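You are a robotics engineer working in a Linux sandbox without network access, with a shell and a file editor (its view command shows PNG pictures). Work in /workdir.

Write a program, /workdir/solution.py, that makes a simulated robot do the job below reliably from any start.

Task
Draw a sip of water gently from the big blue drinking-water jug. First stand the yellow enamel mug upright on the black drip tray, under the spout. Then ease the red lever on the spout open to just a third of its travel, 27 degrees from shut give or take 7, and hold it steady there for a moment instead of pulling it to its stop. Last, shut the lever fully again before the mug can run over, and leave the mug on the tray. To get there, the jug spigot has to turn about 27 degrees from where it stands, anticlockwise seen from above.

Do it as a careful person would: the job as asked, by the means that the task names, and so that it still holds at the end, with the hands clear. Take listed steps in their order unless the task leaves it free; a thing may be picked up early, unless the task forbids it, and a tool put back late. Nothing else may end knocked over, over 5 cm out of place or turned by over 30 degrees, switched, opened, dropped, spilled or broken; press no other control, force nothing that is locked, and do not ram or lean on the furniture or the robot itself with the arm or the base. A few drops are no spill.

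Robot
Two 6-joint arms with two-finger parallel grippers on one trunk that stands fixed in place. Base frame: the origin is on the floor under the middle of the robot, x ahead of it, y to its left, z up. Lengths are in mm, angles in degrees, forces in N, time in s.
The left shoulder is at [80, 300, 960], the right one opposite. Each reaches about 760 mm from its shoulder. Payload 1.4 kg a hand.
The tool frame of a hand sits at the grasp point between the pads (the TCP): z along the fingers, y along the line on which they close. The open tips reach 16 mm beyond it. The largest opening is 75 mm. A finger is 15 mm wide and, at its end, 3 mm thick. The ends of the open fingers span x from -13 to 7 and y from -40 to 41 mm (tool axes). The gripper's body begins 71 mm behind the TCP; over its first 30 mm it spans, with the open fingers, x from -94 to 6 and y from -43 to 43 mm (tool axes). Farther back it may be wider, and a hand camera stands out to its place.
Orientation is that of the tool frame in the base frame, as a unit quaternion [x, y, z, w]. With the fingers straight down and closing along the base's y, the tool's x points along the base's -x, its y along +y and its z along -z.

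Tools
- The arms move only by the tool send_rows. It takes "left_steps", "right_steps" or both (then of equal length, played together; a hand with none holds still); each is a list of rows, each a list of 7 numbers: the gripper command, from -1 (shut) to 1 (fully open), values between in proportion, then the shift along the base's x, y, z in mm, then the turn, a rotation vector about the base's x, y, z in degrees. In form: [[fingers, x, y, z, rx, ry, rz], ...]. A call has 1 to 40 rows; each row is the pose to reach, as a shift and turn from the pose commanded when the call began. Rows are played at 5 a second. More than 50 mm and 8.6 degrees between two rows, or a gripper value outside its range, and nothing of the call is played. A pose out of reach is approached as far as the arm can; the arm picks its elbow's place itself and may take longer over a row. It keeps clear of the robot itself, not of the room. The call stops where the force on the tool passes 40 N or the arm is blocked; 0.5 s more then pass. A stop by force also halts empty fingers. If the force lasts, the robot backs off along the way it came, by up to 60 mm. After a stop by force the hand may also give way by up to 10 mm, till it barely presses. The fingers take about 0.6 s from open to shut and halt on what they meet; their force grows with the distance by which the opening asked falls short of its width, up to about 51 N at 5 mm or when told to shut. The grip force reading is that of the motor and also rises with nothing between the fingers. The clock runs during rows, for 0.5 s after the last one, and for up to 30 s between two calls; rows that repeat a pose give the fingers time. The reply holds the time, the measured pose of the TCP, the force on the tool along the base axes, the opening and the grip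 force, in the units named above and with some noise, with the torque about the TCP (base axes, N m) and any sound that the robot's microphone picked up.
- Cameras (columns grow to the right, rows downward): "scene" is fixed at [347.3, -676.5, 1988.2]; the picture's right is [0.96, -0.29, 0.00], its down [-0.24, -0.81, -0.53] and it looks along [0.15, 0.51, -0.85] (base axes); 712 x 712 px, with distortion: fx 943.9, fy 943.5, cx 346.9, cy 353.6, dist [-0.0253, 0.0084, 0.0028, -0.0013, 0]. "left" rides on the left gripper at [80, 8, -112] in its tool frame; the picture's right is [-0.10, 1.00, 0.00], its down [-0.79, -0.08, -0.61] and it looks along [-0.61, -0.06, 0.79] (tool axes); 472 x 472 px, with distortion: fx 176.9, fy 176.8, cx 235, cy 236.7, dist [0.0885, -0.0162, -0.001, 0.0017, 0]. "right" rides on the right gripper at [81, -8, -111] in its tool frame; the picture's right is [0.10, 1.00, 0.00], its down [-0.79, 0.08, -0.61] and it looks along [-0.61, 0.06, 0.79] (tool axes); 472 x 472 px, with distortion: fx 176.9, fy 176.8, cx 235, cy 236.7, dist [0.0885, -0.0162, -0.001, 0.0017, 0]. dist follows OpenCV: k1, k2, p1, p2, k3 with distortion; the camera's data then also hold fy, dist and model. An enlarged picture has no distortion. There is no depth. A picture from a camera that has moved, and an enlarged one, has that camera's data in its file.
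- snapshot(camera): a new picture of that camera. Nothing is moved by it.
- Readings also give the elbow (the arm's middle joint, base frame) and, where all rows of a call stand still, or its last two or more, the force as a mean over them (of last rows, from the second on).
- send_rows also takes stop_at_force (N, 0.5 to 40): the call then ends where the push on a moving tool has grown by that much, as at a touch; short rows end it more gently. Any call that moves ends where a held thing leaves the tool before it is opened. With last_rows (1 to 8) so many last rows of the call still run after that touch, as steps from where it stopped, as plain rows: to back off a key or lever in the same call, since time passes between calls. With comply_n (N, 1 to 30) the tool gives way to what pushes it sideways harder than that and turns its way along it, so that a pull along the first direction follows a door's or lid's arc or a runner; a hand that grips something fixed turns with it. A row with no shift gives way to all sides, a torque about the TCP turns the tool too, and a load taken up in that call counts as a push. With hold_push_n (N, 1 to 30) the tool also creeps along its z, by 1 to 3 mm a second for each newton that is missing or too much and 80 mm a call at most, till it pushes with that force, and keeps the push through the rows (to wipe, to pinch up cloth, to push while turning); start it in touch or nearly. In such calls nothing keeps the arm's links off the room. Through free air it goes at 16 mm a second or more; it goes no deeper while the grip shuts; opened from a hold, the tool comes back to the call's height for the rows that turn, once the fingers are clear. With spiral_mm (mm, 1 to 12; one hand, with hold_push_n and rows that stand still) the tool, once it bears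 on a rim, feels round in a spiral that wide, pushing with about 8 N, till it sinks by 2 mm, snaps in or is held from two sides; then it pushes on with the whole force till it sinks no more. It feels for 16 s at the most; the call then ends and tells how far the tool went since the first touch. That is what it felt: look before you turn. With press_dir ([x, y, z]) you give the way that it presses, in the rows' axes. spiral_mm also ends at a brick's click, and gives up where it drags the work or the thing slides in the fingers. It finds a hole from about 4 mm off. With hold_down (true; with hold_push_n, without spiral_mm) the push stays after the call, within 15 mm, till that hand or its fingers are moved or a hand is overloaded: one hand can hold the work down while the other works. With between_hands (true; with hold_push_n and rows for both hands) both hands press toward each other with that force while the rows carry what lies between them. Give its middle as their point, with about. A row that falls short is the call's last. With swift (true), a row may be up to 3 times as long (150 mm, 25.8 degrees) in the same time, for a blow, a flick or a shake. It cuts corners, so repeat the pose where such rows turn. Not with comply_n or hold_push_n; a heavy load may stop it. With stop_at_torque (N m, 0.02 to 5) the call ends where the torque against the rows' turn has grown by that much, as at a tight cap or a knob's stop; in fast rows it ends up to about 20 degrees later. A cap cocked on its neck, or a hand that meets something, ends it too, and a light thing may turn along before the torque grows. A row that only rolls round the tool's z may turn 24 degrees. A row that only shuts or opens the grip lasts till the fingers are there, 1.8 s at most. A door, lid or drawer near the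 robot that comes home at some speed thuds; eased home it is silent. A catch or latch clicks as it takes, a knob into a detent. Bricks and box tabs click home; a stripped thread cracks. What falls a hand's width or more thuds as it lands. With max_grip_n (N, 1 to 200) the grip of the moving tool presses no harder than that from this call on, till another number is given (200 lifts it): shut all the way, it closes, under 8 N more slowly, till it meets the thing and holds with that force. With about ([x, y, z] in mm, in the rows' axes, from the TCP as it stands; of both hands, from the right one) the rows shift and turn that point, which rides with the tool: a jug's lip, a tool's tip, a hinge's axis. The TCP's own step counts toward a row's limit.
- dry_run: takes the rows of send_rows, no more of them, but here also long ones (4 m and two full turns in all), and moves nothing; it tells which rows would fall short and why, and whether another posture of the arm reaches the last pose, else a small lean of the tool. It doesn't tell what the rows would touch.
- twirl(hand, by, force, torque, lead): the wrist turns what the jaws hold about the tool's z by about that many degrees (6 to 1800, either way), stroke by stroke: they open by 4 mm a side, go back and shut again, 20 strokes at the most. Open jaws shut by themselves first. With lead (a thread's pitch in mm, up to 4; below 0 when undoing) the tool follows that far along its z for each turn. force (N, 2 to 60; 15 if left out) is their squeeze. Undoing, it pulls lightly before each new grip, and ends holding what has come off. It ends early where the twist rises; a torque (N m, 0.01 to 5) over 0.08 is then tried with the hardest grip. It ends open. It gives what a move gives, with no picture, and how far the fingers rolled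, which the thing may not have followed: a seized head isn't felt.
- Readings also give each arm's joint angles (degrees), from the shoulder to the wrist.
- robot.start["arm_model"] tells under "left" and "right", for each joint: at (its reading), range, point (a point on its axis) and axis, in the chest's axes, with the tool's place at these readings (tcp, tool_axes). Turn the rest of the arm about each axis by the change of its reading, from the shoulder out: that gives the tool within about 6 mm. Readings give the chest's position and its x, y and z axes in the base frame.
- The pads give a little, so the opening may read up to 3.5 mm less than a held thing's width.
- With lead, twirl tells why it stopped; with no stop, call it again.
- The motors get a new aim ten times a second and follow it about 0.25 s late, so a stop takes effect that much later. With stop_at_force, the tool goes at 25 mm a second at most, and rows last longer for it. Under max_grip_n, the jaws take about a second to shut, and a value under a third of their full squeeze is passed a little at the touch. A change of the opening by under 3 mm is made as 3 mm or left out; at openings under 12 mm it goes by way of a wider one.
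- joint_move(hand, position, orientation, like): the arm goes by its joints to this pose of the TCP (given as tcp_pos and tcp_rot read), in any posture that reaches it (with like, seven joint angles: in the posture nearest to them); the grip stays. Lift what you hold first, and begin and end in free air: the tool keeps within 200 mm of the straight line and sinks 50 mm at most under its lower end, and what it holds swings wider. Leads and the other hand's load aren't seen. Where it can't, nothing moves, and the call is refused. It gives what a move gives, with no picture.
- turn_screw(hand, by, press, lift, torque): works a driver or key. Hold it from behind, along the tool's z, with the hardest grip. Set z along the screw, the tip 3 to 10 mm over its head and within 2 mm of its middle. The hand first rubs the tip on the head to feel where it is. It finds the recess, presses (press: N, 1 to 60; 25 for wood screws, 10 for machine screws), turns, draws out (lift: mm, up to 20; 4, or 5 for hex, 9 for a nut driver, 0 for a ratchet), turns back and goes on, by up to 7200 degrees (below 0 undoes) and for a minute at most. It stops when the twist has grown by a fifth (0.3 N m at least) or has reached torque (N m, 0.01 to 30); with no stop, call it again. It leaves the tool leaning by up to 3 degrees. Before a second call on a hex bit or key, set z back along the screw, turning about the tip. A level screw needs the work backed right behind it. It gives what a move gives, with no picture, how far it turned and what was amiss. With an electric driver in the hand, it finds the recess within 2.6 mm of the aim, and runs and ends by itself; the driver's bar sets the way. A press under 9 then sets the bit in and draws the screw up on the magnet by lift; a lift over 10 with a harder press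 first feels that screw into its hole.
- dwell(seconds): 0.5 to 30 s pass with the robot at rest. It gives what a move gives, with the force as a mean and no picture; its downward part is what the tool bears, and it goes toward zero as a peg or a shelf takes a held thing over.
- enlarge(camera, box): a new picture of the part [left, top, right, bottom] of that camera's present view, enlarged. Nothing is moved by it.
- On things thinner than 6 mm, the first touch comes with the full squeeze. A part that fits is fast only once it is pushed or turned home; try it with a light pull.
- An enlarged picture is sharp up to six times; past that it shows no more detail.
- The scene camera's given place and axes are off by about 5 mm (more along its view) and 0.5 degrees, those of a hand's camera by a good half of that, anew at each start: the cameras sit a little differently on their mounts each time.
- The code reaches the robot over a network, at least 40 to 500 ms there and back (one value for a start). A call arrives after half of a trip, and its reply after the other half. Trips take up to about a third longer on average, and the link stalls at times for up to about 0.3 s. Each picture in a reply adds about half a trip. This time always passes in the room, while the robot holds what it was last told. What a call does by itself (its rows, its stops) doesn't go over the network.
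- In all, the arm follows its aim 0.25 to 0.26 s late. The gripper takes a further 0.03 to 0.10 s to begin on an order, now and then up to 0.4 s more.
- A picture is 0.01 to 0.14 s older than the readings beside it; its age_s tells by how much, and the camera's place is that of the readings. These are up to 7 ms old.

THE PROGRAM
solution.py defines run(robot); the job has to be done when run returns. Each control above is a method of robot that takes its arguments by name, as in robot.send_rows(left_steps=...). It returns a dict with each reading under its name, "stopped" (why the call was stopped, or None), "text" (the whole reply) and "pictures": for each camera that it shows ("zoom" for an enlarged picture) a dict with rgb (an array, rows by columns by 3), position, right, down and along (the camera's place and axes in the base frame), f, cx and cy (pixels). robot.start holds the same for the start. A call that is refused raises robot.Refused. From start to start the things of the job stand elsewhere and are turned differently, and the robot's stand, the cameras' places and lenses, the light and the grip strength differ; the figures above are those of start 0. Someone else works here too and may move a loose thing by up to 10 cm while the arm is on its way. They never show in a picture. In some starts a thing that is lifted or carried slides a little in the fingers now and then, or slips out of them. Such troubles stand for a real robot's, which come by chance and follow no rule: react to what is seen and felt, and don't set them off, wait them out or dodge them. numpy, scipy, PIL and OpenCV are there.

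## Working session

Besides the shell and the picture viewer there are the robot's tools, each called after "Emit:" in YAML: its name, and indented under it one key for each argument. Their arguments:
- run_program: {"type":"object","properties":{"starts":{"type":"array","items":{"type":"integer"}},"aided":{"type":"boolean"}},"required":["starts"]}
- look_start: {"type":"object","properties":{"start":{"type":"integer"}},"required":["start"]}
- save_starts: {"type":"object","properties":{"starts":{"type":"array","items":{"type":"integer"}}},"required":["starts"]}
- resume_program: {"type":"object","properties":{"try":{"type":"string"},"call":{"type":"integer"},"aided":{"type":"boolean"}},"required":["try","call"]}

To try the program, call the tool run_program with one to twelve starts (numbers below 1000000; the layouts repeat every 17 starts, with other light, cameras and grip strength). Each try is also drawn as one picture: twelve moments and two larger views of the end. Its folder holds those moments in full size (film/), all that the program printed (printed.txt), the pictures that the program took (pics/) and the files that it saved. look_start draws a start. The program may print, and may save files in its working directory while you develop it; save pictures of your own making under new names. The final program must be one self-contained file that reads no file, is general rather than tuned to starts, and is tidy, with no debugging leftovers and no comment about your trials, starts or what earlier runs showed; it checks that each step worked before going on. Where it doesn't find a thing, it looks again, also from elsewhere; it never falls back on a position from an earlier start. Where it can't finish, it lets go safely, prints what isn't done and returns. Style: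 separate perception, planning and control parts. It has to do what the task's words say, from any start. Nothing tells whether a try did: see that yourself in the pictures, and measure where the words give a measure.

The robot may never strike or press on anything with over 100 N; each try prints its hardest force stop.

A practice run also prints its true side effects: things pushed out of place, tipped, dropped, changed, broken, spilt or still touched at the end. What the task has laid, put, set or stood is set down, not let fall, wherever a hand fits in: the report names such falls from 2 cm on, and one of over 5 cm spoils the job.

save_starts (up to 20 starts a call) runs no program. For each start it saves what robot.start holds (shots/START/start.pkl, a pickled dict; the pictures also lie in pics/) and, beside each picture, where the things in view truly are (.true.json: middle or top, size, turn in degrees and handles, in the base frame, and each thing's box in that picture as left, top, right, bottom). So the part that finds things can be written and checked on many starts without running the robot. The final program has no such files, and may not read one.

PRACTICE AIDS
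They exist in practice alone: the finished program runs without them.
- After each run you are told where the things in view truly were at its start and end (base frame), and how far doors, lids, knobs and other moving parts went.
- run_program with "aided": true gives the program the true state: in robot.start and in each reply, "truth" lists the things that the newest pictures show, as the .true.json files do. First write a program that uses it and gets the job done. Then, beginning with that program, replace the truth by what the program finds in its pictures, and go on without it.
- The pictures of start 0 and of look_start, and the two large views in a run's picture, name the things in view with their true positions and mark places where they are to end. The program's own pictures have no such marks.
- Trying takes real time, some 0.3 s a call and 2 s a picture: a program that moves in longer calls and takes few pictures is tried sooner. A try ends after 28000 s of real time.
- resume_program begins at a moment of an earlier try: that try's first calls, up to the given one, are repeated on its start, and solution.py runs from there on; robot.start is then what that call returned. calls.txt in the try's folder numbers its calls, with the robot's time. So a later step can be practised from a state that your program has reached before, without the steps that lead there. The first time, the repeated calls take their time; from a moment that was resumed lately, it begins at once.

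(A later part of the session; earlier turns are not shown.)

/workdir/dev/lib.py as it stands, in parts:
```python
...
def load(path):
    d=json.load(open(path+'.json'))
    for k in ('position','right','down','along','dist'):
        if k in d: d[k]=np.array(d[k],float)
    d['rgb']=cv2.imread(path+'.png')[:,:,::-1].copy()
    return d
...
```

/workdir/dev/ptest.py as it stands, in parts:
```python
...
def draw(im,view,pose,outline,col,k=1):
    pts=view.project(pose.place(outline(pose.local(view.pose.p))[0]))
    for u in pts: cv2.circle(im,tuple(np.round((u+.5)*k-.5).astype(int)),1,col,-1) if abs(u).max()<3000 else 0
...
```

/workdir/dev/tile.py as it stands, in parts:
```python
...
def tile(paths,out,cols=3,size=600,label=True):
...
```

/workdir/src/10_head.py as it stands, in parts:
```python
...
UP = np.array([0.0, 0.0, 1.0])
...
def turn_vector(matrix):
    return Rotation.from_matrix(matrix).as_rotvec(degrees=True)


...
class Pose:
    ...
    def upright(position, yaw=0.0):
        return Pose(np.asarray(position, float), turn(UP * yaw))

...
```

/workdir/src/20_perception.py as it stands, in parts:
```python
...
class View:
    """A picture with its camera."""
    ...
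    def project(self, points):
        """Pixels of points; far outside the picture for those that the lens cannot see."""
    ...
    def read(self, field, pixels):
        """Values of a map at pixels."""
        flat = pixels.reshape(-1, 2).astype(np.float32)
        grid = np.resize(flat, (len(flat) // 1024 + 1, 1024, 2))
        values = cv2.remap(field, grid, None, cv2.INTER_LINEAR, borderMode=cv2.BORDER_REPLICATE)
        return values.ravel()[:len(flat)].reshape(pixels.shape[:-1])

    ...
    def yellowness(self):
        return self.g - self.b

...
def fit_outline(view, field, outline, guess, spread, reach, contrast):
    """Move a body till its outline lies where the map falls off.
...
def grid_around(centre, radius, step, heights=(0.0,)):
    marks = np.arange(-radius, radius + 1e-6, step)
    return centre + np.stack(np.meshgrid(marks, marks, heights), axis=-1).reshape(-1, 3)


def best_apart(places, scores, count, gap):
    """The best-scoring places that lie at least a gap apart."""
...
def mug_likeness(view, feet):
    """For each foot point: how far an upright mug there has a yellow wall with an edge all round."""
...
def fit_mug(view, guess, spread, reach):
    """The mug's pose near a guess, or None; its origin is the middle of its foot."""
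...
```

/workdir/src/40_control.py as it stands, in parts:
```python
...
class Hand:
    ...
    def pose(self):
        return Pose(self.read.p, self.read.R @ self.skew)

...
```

Emit:
run_program:
  starts: [17,18,21,22,26]
  aided: true

```text
start 17: the program ran to its end; ended at 202 s after 131 calls; force stops 0; side effects: none; picture: runs/011_start17/film.png
truly, at the start (base frame, mm): enamel mug middle [586.0, 124.0, 840.0], turned -74.0 degrees; drip tray top [725.0, -60.0, 804.0], turned -90.0 degrees; jug spigot middle [712.0, -60.0, 1048.0], turned to 0.0 degrees (shut 0.0, open 80.0); burger bun middle [579.0, 305.0, 835.0]; burger bun middle [580.0, 420.0, 835.0]; bread board middle [630.0, 360.0, 807.0], turned -90.0 degrees; corn cob middle [700.0, 305.0, 838.0], turned -90.0 degrees; corn cob middle [700.0, 420.0, 838.0], turned -90.0 degrees; drip tray middle [725.0, -60.0, 806.0], turned -90.0 degrees
truly, at the end (base frame, mm): enamel mug middle [728.0, -77.0, 844.0], turned -95.0 degrees; drip tray top [726.0, -60.0, 804.0], turned -91.0 degrees; jug spigot middle [712.0, -60.0, 1048.0], turned to -0.0 degrees (shut 0.0, open 80.0); burger bun middle [580.0, 420.0, 835.0]; burger bun middle [579.0, 305.0, 835.0]; bread board middle [630.0, 360.0, 807.0], turned -90.0 degrees; corn cob middle [700.0, 420.0, 838.0], turned -90.0 degrees; cream jug middle [630.0, 716.0, 870.0], turned -90.0 degrees; corn cob middle [700.0, 305.0, 838.0], turned -90.0 degrees
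truly, parts that move: jug spigot turns from 0 (shut) to 80 (open) degrees: 0 at the start, 0 to 28.2 on the way, -0 at the end; water jug flip cap turns from 0 (shut) to 120 (open) degrees: -0 at the start, -0 to -0 on the way, -0 at the end
Setback: test drop
Done: a sip is in the mug and the lever is shut.

start 18: the program ran to its end; ended at 214 s after 112 calls; force stops 0; side effects: none; picture: runs/011_start18/film.png
truly, at the start (base frame, mm): enamel mug middle [507.0, 108.0, 840.0], turned -121.0 degrees; drip tray top [675.0, -10.0, 804.0], turned -90.0 degrees; jug spigot middle [662.0, -10.0, 1048.0], turned to 0.0 degrees (shut 0.0, open 80.0); burger bun middle [529.0, 355.0, 835.0]; burger bun middle [530.0, 470.0, 835.0]; bread board middle [580.0, 410.0, 807.0], turned -90.0 degrees; corn cob middle [650.0, 355.0, 838.0], turned -90.0 degrees; corn cob middle [650.0, 470.0, 838.0], turned -90.0 degrees; drip tray middle [675.0, -10.0, 806.0], turned -90.0 degrees
truly, at the end (base frame, mm): enamel mug middle [666.0, -25.0, 844.0], turned -139.0 degrees; drip tray top [675.0, -10.0, 804.0], turned -90.0 degrees; jug spigot middle [662.0, -10.0, 1048.0], turned to -0.0 degrees (shut 0.0, open 80.0); burger bun middle [530.0, 470.0, 835.0]; burger bun middle [529.0, 355.0, 835.0]; bread board middle [580.0, 410.0, 807.0], turned -90.0 degrees; corn cob middle [650.0, 470.0, 838.0], turned -90.0 degrees; corn cob middle [650.0, 355.0, 838.0], turned -90.0 degrees; cream jug middle [580.0, 766.0, 870.0], turned -90.0 degrees
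truly, parts that move: jug spigot turns from 0 (shut) to 80 (open) degrees: 0 at the start, 0 to 28.2 on the way, -0 at the end
Setback: test drop
Done: a sip is in the mug and the lever is shut.

start 21: the program ran to its end; ended at 376 s after 176 calls; force stops 0; side effects: none; picture: runs/011_start21/film.png
truly, at the start (base frame, mm): enamel mug middle [267.0, 80.0, 840.0], turned 156.0 degrees; drip tray top [475.0, -10.0, 804.0], turned -90.0 degrees; jug spigot middle [462.0, -10.0, 1048.0], turned to 0.0 degrees (shut 0.0, open 80.0); corn cob middle [450.0, 355.0, 838.0], turned -90.0 degrees; burger bun middle [329.0, 355.0, 835.0]; bread board middle [380.0, 410.0, 807.0], turned -90.0 degrees; corn cob middle [450.0, 470.0, 838.0], turned -90.0 degrees; burger bun middle [330.0, 470.0, 835.0]; drip tray middle [475.0, -10.0, 806.0], turned -90.0 degrees
truly, at the end (base frame, mm): enamel mug middle [362.0, -3.0, 844.0], turned 134.0 degrees; drip tray top [475.0, -10.0, 804.0], turned -90.0 degrees; jug spigot middle [462.0, -10.0, 1048.0], turned to 0.0 degrees (shut 0.0, open 80.0); bread board middle [380.0, 410.0, 807.0], turned -90.0 degrees
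truly, parts that move: jug spigot turns from 0 (shut) to 80 (open) degrees: 0 at the start, 0 to 0 on the way, 0 at the end; churn crank turns from 0 (shut) to 360 (open) degrees: 0 at the start, 0 to 0 on the way, 0 at the end; churn lid turns from 0 (shut) to 100 (open) degrees: -0 at the start, -0 to -0 on the way, -0 at the end; water jug flip cap turns from 0 (shut) to 120 (open) degrees: -0 at the start, -0 to -0 on the way, -0 at the end
Setback: the handle is in the fingers' way
Setback: the right hand does not get to its place
Setback: test drop
Setback: the hand's camera does not show the mug
Setback: the lever, the tray or the mug is not to be seen
Setback: the lever, the tray or the mug is not to be seen
Setback: the lever, the tray or the mug is not to be seen
Setback: the lever, the tray or the mug is not to be seen
Setback: the lever, the tray or the mug is not to be seen
Setback: the lever, the tray or the mug is not to be seen
Setback: the lever, the tray or the mug is not to be seen
Setback: the lever, the tray or the mug is not to be seen
Not done: the mug does not stand under the spout; the lever has not been held at a third of its travel.

start 22: the program ran to its end; ended at 178 s after 112 calls; force stops 0; side effects: none; picture: runs/011_start22/film.png
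truly, at the start (base frame, mm): enamel mug middle [580.0, 107.0, 840.0], turned -105.0 degrees; drip tray top [625.0, -60.0, 804.0], turned -90.0 degrees; jug spigot middle [612.0, -60.0, 1048.0], turned to 0.0 degrees (shut 0.0, open 80.0); burger bun middle [479.0, 305.0, 835.0]; burger bun middle [480.0, 420.0, 835.0]; bread board middle [530.0, 360.0, 807.0], turned -90.0 degrees; corn cob middle [600.0, 305.0, 838.0], turned -90.0 degrees; corn cob middle [600.0, 420.0, 838.0], turned -90.0 degrees; drip tray middle [625.0, -60.0, 806.0], turned -90.0 degrees
truly, at the end (base frame, mm): enamel mug middle [623.0, -83.0, 844.0], turned -101.0 degrees; drip tray top [625.0, -61.0, 804.0], turned -90.0 degrees; jug spigot middle [612.0, -60.0, 1048.0], turned to -0.0 degrees (shut 0.0, open 80.0); bread board middle [530.0, 360.0, 807.0], turned -90.0 degrees; corn cob middle [600.0, 305.0, 838.0], turned -90.0 degrees
truly, parts that move: jug spigot turns from 0 (shut) to 80 (open) degrees: 0 at the start, 0 to 27.9 on the way, -0 at the end
Setback: test drop
Done: a sip is in the mug and the lever is shut.

start 26: the program ran to its end; ended at 215 s after 109 calls; force stops 0; side effects: none; picture: runs/011_start26/film.png
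truly, at the start (base frame, mm): enamel mug middle [331.0, 135.0, 840.0], turned -5.0 degrees; drip tray top [475.0, -10.0, 804.0], turned -90.0 degrees; jug spigot middle [462.0, -10.0, 1048.0], turned to 0.0 degrees (shut 0.0, open 80.0); corn cob middle [450.0, 355.0, 838.0], turned -90.0 degrees; burger bun middle [329.0, 355.0, 835.0]; bread board middle [380.0, 410.0, 807.0], turned -90.0 degrees; corn cob middle [450.0, 470.0, 838.0], turned -90.0 degrees; burger bun middle [330.0, 470.0, 835.0]; drip tray middle [475.0, -10.0, 806.0], turned -90.0 degrees
truly, at the end (base frame, mm): enamel mug middle [495.0, -16.0, 844.0], turned -19.0 degrees; drip tray top [476.0, -10.0, 804.0], turned -90.0 degrees; jug spigot middle [462.0, -10.0, 1048.0], turned to -0.0 degrees (shut 0.0, open 80.0); burger bun middle [330.0, 470.0, 835.0]; corn cob middle [450.0, 470.0, 838.0], turned -90.0 degrees; burger bun middle [329.0, 355.0, 835.0]; bread board middle [380.0, 410.0, 807.0], turned -90.0 degrees; corn cob middle [450.0, 355.0, 838.0], turned -90.0 degrees; cream jug middle [380.0, 766.0, 870.0], turned -90.0 degrees; churn lid middle [666.0, 770.0, 974.0], turned to -0.0 degrees (shut 0.0, open 100.0)
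truly, parts that move: jug spigot turns from 0 (shut) to 80 (open) degrees: 0 at the start, 0 to 28.3 on the way, -0 at the end; churn lid turns from 0 (shut) to 100 (open) degrees: -0 at the start, -0 to -0 on the way, -0 at the end; churn crank turns from 0 (shut) to 360 (open) degrees: 0 at the start, 0 to 0 on the way, 0 at the end
Setback: test drop
Setback: the right hand does not get to its place
Done: a sip is in the mug and the lever is shut.
```

```bash
cd /workdir; cat > dev/show.sh <<'E'
#!/bin/bash
# show.sh RUN FROM TO : compact log lines
awk -v a=$2 -v b=$3 '/^ *[0-9]+ [a-z]/{n=$1} n>=a && n<=b' runs/$1/log.txt | sed -e 's/send_rows//; s/_run_code>//; s/move_mug>//; s/np.float64//g; s/ \+/ /g; s/| T\[.*| LEV/| L/; s/| LEV/| L/; s/roll[-0-9.]* //' | grep -v -E 'find_(tray|lever) \[' | cut -c1-200
E
chmod +x dev/show.sh; python3 dev/sum.py 011_start21 011_start26 | grep -v -E 'find_mug None|find_lever None' | cut -c1-220; dev/show.sh 011_start21 3 46 | grep -v -E 'lever|find_mug \['
```

```text
== runs/011_start21 Setback: the handle is in the fingers' way / Setback: the right hand does not get to its place / Setback: test drop / Setback: the hand's camera does not show the mug / Setback: the lever, the tray or
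   foot[-191.7 76.7 0. ] h-12.0(0.5) sureTrue true ([-190.0, 82.0], 156, 0)
    right (cost=(7.665584238576071), side=1, tilt=68.0, pick_azimuth=(80.0), place_azimuth=(50.0)) [ 0. -0.  0.]
   foot[-186.2 81.4 0. ] h156.0(0.7) sureTrue true ([-190.0, 82.0], 156, 0)
    16 send_rows survey>park>travel                         !!right hand out of reach, approached as far as the arm can: row 38 (row 38: the arm can't take that pose from this posture; short by 9.0 mm and 1.0 degrees)
    17 send_rows survey>park>travel                         !!right hand out of reach, approached as far as the arm can: row 1 (row 1: the arm can't take that pose from this posture; short by 30.0 mm and 5.0 degrees)
    18 send_rows park>travel>move                           !!right hand out of reach, approached as far as the arm can: row 8 (row 8: joint 4 at its end (1 is at the shoulder); short by 23.0 mm and 4.0 degrees)
    19 send_rows park>travel>move                           !!right hand out of reach, approached as far as the arm can: row 3 (row 3: joint 4 at its end (1 is at the shoulder); short by 10.0 mm and 2.0 degrees)
   foot[-191.7 76.7 0. ] h156.0(-1.0) sureTrue true ([-190.0, 82.0], 156, 0)
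    right (cost=(8.9645111526503), side=-1, tilt=68.0, pick_azimuth=(75.0), place_azimuth=(40.0)) [ 0. -0.  0.]
   foot[-188.3 83.6 0. ] h156.0(3.3) sureTrue true ([-190.0, 82.0], 156, 0)
   holds (w,lean,true) [(4.8, 1, 1), (4.8, 1, 0), (4.8, 1, 1), (4.8, 1, 1), (4.8, 2, 1)] z [9, 17, 24, 23, 22, 24]
    right (cost=(4.429189344164224), side=-1, tilt=68.0, pick_azimuth=(50.0), place_azimuth=(35.0)) [ 0. -0.  0.]
    61 send_rows survey>park>travel                         !!right hand out of reach, approached as far as the arm can: row 31 (row 31: the arm can't take that pose from this posture; short by 4.0 mm and 0.0 degrees)
   lever (az,true,F)  calls 176
== runs/011_start26 Setback: test drop / Setback: the right hand does not get to its place / Done: a sip is in the mug and the lever is shut.
   foot[-166. 146.7 0. ] h-4.0(6.3) sureTrue true ([-163.0, 147.0], -5, 0)
    right (cost=(3.9219547809261766), side=1, tilt=68.0, pick_azimuth=(75.0), place_azimuth=(50.0)) [-0. -0.  0.]
   foot[-163.7 152.6 0. ] h-4.0(7.1) sureTrue true ([-163.0, 147.0], -5, 0)
   holds (w,lean,true) [(5.0, 1, 0), (5.0, 4, 2), (5.0, 4, 3), (5.0, 3, 3)] z [3, 15, 20, 25, 25]
   foot[-129.4 86.1 0. ] h-12.0(9.7) sureTrue true ([-129.0, 87.0], -7, 0)
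    right (cost=(3.726804393093744), side=1, tilt=68.0, pick_azimuth=(60.0), place_azimuth=(45.0)) [-0. -0.  0.]
    44 send_rows move_mug>face_mug>travel                   !!right hand out of reach, approached as far as the arm can: row 35 (row 35: the arm can't take that pose from this posture; short by 19.0 mm and 2.0 degrees)
    45 send_rows move_mug>face_mug>travel                   !!right hand out of reach, approached as far as the arm can: row 1 (row 1: the arm can't take that pose from this posture; short by 29.0 mm and 3.0 degrees)
    46 send_rows face_mug>travel>move                       !!right hand out of reach, approached as far as the arm can: row 7 (row 7: joint 6 at its end (1 is at the shoulder); short by 17.0 mm and 2.0 degrees)
    47 send_rows face_mug>travel>move                       !!right hand out of reach, approached as far as the arm can: row 3 (row 3: the arm can't take that pose from this posture; short by 7.0 mm and 1.0 degrees)
   foot[-129.6 86.3 0. ] h-8.0(12.3) sureTrue true ([-129.0, 87.0], -7, 0)
    right (cost=(3.7252797140383027), side=1, tilt=68.0, pick_azimuth=(60.0), place_azimuth=(45.0)) [-0. -0.  0.]
    50 send_rows move_mug>face_mug>travel                   !!right hand out of reach, approached as far as the arm can: row 28 (row 28: the arm can't take that pose from this posture; short by 9.0 mm and 1.0 degrees)
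    51 send_rows move_mug>face_mug>travel                   !!right hand out of reach, approached as far as the arm can: row 24 (row 24: joint 3 at its end (1 is at the shoulder); short by 6.0 mm and 0.0 degrees)
   foot[-130. 87.8 0. ] h-8.0(12.0) sureTrue true ([-129.0, 87.0], -7, 0)
   holds (w,lean,true) [(5.0, 1, 0), (5.0, 2, 1), (5.0, 0, 0), (5.0, 0, 0), (5.0, 0, 1), (5.0, 0, 1), (5.0, 0, 1), (5.0, 0, 1)] z [2, 17, 28, 22, 20, 23, 22, 27, 23, 12]
   foot[2.3 0.7 0. ] h-24.0(12.3) sureTrue true ([1.0, 0.0], -19, 0)
   foot[2.4 1. 0. ] h-24.0(12.9) sureTrue true ([1.0, 0.0], -19, 0)
   lever (az,true,F) 1.3/-0.0/2 21.3/19.8/7 29.8/28.3/8 None/28.3/None -1.8/-0.0/7 calls 109
 3 survey>park>move t5.8 l n3 d[ 0. 0. 60.] p[395.1 300.9 940.6] az-0.1 tilt1.1 w74.9 F[-0.8 -0.9 -2.2] | MUG [284.8 72.1 840. ] y156 t0 z800.0 | L 0.0
 4 survey>park>travel t9.3 l n14 d[-52.8 182.6 79.4] p[ 344.2 481.9 1024.1] az34.9 tilt50.3 w74.9 F[3.2 1.9 2.6] | MUG [284.8 72.1 840. ] y156 t0 z800.0 | L 0.0
 5 snapshot survey>scene | MUG [284.8 72.1 840. ] y156 t0 z800.0 | L 0.0
 note_mug None foot[-191.7 76.7 0. ] h-12.0(0.5) sureTrue
 choose_transfer right Transfer(cost=(7.665584238576071), side=1, tilt=68.0, pick_azimuth=(80.0), place_azimuth=(50.0)) [ 0. -0. 0.] 
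 find_fingers [ 3.3 -1.4 -7.9] 
 11 face_mug>move t18.3 r n2 d[-35.8 -0.9 -3.7] p[ 368.8 -5.8 1049. ] az-0.7 tilt80.9 w49.9 F[3.2 5.5 0.8] | MUG [284.8 72.1 840. ] y156 t0 z800.0 | L 0.0
 12 face_mug>travel t27.2 r n40 d[-132.8 36.2 -29.8] p[ 234.7 31.4 1027. ] az78.4 tilt78.8 w33.9 F[-0.1 1.8 2.2] | MUG [284.8 72.1 840. ] y156 t0 z800.0 | L 0.0
 13 face_mug>travel t29.4 r n8 d[-10.7 -37.5 -75.2] p[225.3 -5.7 950.1] az78.5 tilt69.5 w33.9 F[-0.1 0.3 2.7] | MUG [284.8 72.1 840. ] y156 t0 z800.0 | L 0.0
 14 face_mug>travel>move t30.1 r n1 d[-0.1 -1.4 -6.2] p[223.8 -7.9 941.4] az79.1 tilt68.5 w33.9 F[-0.3 1.2 1.4] | MUG [284.8 72.1 840. ] y156 t0 z800.0 | L 0.0
 15 snapshot face_mug>see_mug>view | MUG [284.8 72.1 840. ] y156 t0 z800.0 | L 0.0
 see_mug [282.9 74.5 809.4] rv[ 0.2 -0.4 0. ] arg156.0 skew[ 0.3 1.5 -2.7]
 note_mug None foot[-186.2 81.4 0. ] h156.0(0.7) sureTrue
 16 survey>park>travel t38.8 r n40 d[ 49. -276.9 506.6] p[ 209.9 -263.9 1492.9] az17.9 tilt127.9 w74.9 F[0.7 0.1 3.9] | MUG [284.8 72.1 840. ] y156 t0 z800.0 | L 0.0 !!right hand out of reach, approac
 17 survey>park>travel t39.6 r n25 d[ 69. -198.8 -428.2] p[ 213.6 -263.3 1488.7] az17.4 tilt127.1 w74.9 F[0.1 0.9 2.3] | MUG [284.8 72.1 840. ] y156 t0 z800.0 | L 0.0 !!right hand out of reach, approa
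 18 park>travel>move t42.0 r n27 d[ 128.5 -220.2 -468.7] p[ 235. -314.2 1414.4] az7.1 tilt115.5 w74.9 F[ 0.1 -0.8 -0.2] | MUG [284.8 72.1 840. ] y156 t0 z800.0 | L 0.0 !!right hand out of reach, appro
 19 park>travel>move t43.2 r n23 d[ 107.1 -169.3 -394.4] p[ 235. -308.4 1402.5] az6.7 tilt113.1 w74.9 F[1.2 0.3 2.1] | MUG [284.8 72.1 840. ] y156 t0 z800.0 | L 0.0 !!right hand out of reach, approach
 20 survey>park>travel t51.6 r n38 d[ 107.2 -174.5 -382.5] p[ 340.4 -482.4 1014.5] az-36.2 tilt50.5 w74.9 F[-3.2 3. -2.3] | MUG [284.8 72.1 840. ] y156 t0 z800.0 | L 0.0
 21 snapshot survey>scene | MUG [284.8 72.1 840. ] y156 t0 z800.0 | L 0.0
 note_mug None foot[-191.7 76.7 0. ] h156.0(-1.0) sureTrue
 choose_transfer right Transfer(cost=(8.9645111526503), side=-1, tilt=68.0, pick_azimuth=(75.0), place_azimuth=(40.0)) [ 0. -0. 0.] 
 22 face_mug>travel t61.7 r n40 d[ -8.6 491.2 65.6] p[ 333.7 9.2 1088.2] az70.2 tilt84.7 w34.6 F[-2.9 -0.2 -0.4] | MUG [284.8 72.1 840. ] y156 t0 z800.0 | L 0.0
 23 face_mug>travel t64.5 r n11 d[ -40. -30.6 -136.1] p[294.1 -22.3 949.7] az74.1 tilt70.3 w34.6 F[-4.5 -0.6 -0.5] | MUG [284.8 72.1 840. ] y156 t0 z800.0 | L 0.0
 24 face_mug>travel>move t65.3 r n1 d[-2.1 0.4 -5.8] p[293.6 -21.3 947.2] az74.5 tilt69.9 w34.6 F[ 0.5 -1.4 2.1] | MUG [284.8 72.1 840. ] y156 t0 z800.0 | L 0.0
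 25 snapshot face_mug>see_mug>view | MUG [284.8 72.1 840. ] y156 t0 z800.0 | L 0.0
 see_mug [280.9 76.8 806.8] rv[-0.2 -0.3 -0. ] arg160.0 skew[ 0. 1.1 -2. ]
 note_mug None foot[-188.3 83.6 0. ] h156.0(3.3) sureTrue
 26 meet_mug>move t68.0 r n10 d[ 17.3 65.3 -36.4] p[308.2 39.6 904.4] az74.3 tilt68.2 w34.6 F[-1.2 -3.5 1.4] | MUG [284.8 72.1 840. ] y156 t0 z800.0 | L 0.0
 27 meet_mug>move t69.0 r n2 d[2.8 4.5 6.4] p[310.6 44.6 910.9] az74.5 tilt69.3 w34.6 F[-1.8 -3.1 -1.2] | MUG [284.8 72.1 840. ] y156 t0 z800.0 | L 0.0
 28 snapshot meet_mug>see_mug>view | MUG [284.8 72.1 840. ] y156 t0 z800.0 | L 0.0
 see_mug [278.5 75.3 809.8] rv[ 0.5 -0.2 -0. ] arg156.0 skew[-0. 2.3 -1.8]
 29 meet_mug>move t70.5 r n4 d[ 4.3 19.6 -23.1] p[315.3 63.7 888.4] az74.4 tilt70.1 w34.6 F[-2.9 -2.8 1.5] | MUG [284.8 72.1 840. ] y156 t0 z800.0 | L 0.0
 30 snapshot meet_mug>see_mug>view | MUG [284.8 72.1 840. ] y156 t0 z800.0 | L 0.0
 see_mug [278.3 74.5 810.4] rv[ 0.4 -0.1 0. ] arg156.0 skew[ 0. 3.3 -1.9]
 31 grip t72.4 r n3 d[0. 0. 0.] p[315.7 65.6 889.4] az74.3 tilt70.6 w4.8 F[-1.2 -1.5 0.6] | MUG [286.7 71.8 841. ] y155 t1 z800.0 | L 0.0
 32 snapshot _check>check_hold>view | MUG [286.7 71.8 841. ] y155 t1 z800.0 | L 0.0
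 check_hold [72.4 37.5 29.6] rv[ 72.6 -94.1 -47.2] world [279.3 75.1 811.1] lean 0.7
 33 carry_mug>move t73.7 r n3 d[-1.3 -1.6 21. ] p[313.3 61.7 898. ] az74.1 tilt69.8 w4.8 F[ 0.9 -0.3 -3.2] | MUG [282.7 67.8 849. ] y155 t1 z807.0 | L 0.0
 34 carry_mug>move t74.7 r n2 d[ 1.2 2.8 12.3] p[313.3 62.8 907.2] az74.3 tilt70.9 w4.8 F[-0.5 -1. -3.7] | MUG [283.7 69.8 857. ] y155 t0 z817.0 | L 0.0
 35 snapshot _check>check_hold>view | MUG [283.7 69.8 857. ] y155 t0 z817.0 | L 0.0
 check_hold [72.4 37.1 29.8] rv[ 72.6 -94.4 -47.4] world [277.6 72.6 828.7] lean 0.9
 36 carry_mug>move t76.7 r n7 d[ 36.1 -33.5 3.4] p[349. 33.6 913.3] az66.1 tilt71.5 w4.8 F[ 2.8 2.9 -1.9] | MUG [320.4 46.4 864. ] y147 t1 z823.0 | L 0.0
 37 carry_mug>move t77.5 r n1 d[ 0.8 -3.9 -2.9] p[350.1 30.4 912.1] az65.5 tilt71.6 w4.8 F[ 1.3 2.9 -3.3] | MUG [321.4 44.4 863. ] y147 t1 z822.0 | L 0.0
 38 snapshot _check>check_hold>view | MUG [321.4 44.4 863. ] y147 t1 z822.0 | L 0.0
 check_hold [72.8 36.8 29.8] rv[ 72.2 -94.2 -47.9] world [317.1 45.8 833.3] lean 1.0
 39 carry_mug>move t79.6 r n7 d[ 34.2 -34.7 -1.7] p[383.6 -4.9 910.6] az57.0 tilt71.3 w4.8 F[ 2.3 2.5 -1.2] | MUG [356.5 14. 862. ] y138 t1 z821.0 | L 0.0
 40 snapshot _check>check_hold>view | MUG [356.5 14. 862. ] y138 t1 z821.0 | L 0.0
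 check_hold [72.5 36.9 30.1] rv[ 72.5 -94.5 -47.5] world [353. 15.6 831.8] lean 1.2
 41 carry_mug>move t81.6 r n7 d[ 34.9 -34. 0.1] p[416.7 -39.5 912.4] az48.2 tilt71.9 w4.8 F[-3.6 -1.5 0.4] | MUG [393.5 -15.9 864. ] y130 t1 z823.0 | L 0.0
 42 snapshot _check>check_hold>view | MUG [393.5 -15.9 864. ] y130 t1 z823.0 | L 0.0
 check_hold [72.6 36.8 30.3] rv[ 72.4 -94.5 -47.7] world [389.9 -14.4 833.4] lean 1.6
TEST DROP at 80.79420419070911
 43 carry_mug>_check>grip t83.0 r n3 d[0. 0. 0.] p[418.6 -38.8 914.8] az48.2 tilt72.1 w25.0 F[-0.8 -0.3 -1. ] | MUG [378.3 -20.2 847. ] y129 t16 z789.0 | L 0.0
 44 carry_mug>_check>move t84.2 r n3 d[ 0. 0. 18.] p[419.6 -36.9 933.1] az48.2 tilt72.7 w25.0 F[ 0. -0.6 -3.2] | MUG [375.5 -17. 844. ] y134 t20 z782.0 | L 0.0
 45 carry_mug>_check>grip t85.6 r n3 d[0. 0. 0.] p[420.1 -37.4 933.9] az48.0 tilt73.0 w0.0 F[-0.2 -1. -2.5] | MUG [375.5 -17. 844. ] y134 t20 z782.0 | L 0.0
 46 leave_mug>grip t86.9 r n3 d[0. 0. 0.] p[420.3 -37.7 934. ] az48.0 tilt73.0 w30.1 F[ 1.1 0.6 -2.6] | MUG [375.5 -17. 844. ] y134 t20 z782.0 | L 0.0
```

```bash
cd /workdir; grep -n -E "snapshot" runs/011_start21/log.txt | awk '{print $1,$2,$3,$4}' | sed -n 11,19p | cut -c1-70; cat > dev/x.py <<'E'
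import sys; sys.path.insert(0,'dev')
from ptest import *; from pic import pic; from tile import tile
L=open('runs/011_start21/log.txt').read().splitlines()
calls=[int(l[:3]) for l in L if l[4:12]=='snapshot' and int(l[:3])>46][:5]; ims=[]
for c in calls[:1]+calls[2:3]:
    v=View(load(pic('011_start21',c))); hand=v.r.shape[0]<500
    foot=np.array([389,-20,810.])
    feet=grid_around(foot,120,8.,heights=(-24,-12,0,12,24.)) if hand else grid_around(np.array([475,-10,802.]),450,10.)
    lk=mug_likeness(v,feet); G=best_apart(feet,lk,5,25.); print(c,hand,lk.max(),G)
    k=1.5 if hand else 4
    im=cv2.resize(v.rgb[:,:,::-1],None,fx=k,fy=k,interpolation=cv2.INTER_CUBIC)
    for g in G:
        for sp in ((12,12,12 if hand else 0,4 if hand else 0,4 if hand else 0,0),(12,12,12 if hand else 4,12,12,0)):
            seen=fit_outline(v,v.yellowness(),mug_outline,Pose.upright(g),sp,12.,14.)
            print('    ',seen.pose.p,turn_vector(seen.pose.R),round(seen.support,2),fit_mug(v,Pose.upright(g),sp,12.) is not None)
        draw(im,v,seen.pose,mug_outline,(0,0,255),k)
    if not hand: u=(v.project(foot+UP*40)*k).astype(int); im=im[u[1]-350:u[1]+350,u[0]-350:u[0]+350]
    ims.append(im)
tile(ims,'dev/t.png',2,600)
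E
python3 dev/x.py
```

```text
69: 42 snapshot _check>check_hold>view
81: 52 snapshot _run_code>survey>scene
87: 55 snapshot _run_code>survey>scene
96: 60 snapshot face_mug>see_mug>view
101: 64 snapshot _run_code>survey>scene
107: 67 snapshot _run_code>survey>scene
112: 69 snapshot _run_code>survey>view
116: 71 snapshot _run_code>survey>view
121: 74 snapshot _run_code>survey>view
52 False 0.2177713 [array([385., -30., 802.])]
     [389.4 -30.  802. ] [0. 0. 0.] 0.34 False
     [394.2 -31.4 802. ] [ -1.9 -20.2   0. ] 0.75 True
60 True 0.82855463 [array([381.,  -4., 810.]), array([397.,  20., 798.]), array([365., -20., 822.]), array([389.,  20., 822.]), array([413.,  36., 786.])]
     [379.7  -6.7 810.1] [-0.2 -5.8  0. ] 0.39 False
     [382.2 -16.6 820.5] [  1.7 -19.9   0. ] 0.98 True
     [389.4   9.8 799.4] [ 0.2 -2.4  0. ] 0.26 False
     [390.9  11.  800.2] [ 1.5 -6.2  0. ] 0.32 False
     [369.  -20.4 818.7] [ 0.6 -3.5  0. ] 0.3 False
     [381.9 -17.1 821. ] [  2.1 -20.2   0. ] 0.97 True
     [392.4  14.5 822.2] [-0.4 -0.9  0. ] 0.12 False
     [396.7   6.7 818.9] [  1.7 -20.    0. ] 0.45 True
     [412.4  35.6 785.7] [-0.5 -1.5  0. ] 0.17 False
     [418.4  30.7 789.6] [ -1.6 -15.1   0. ] 0.26 False
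```

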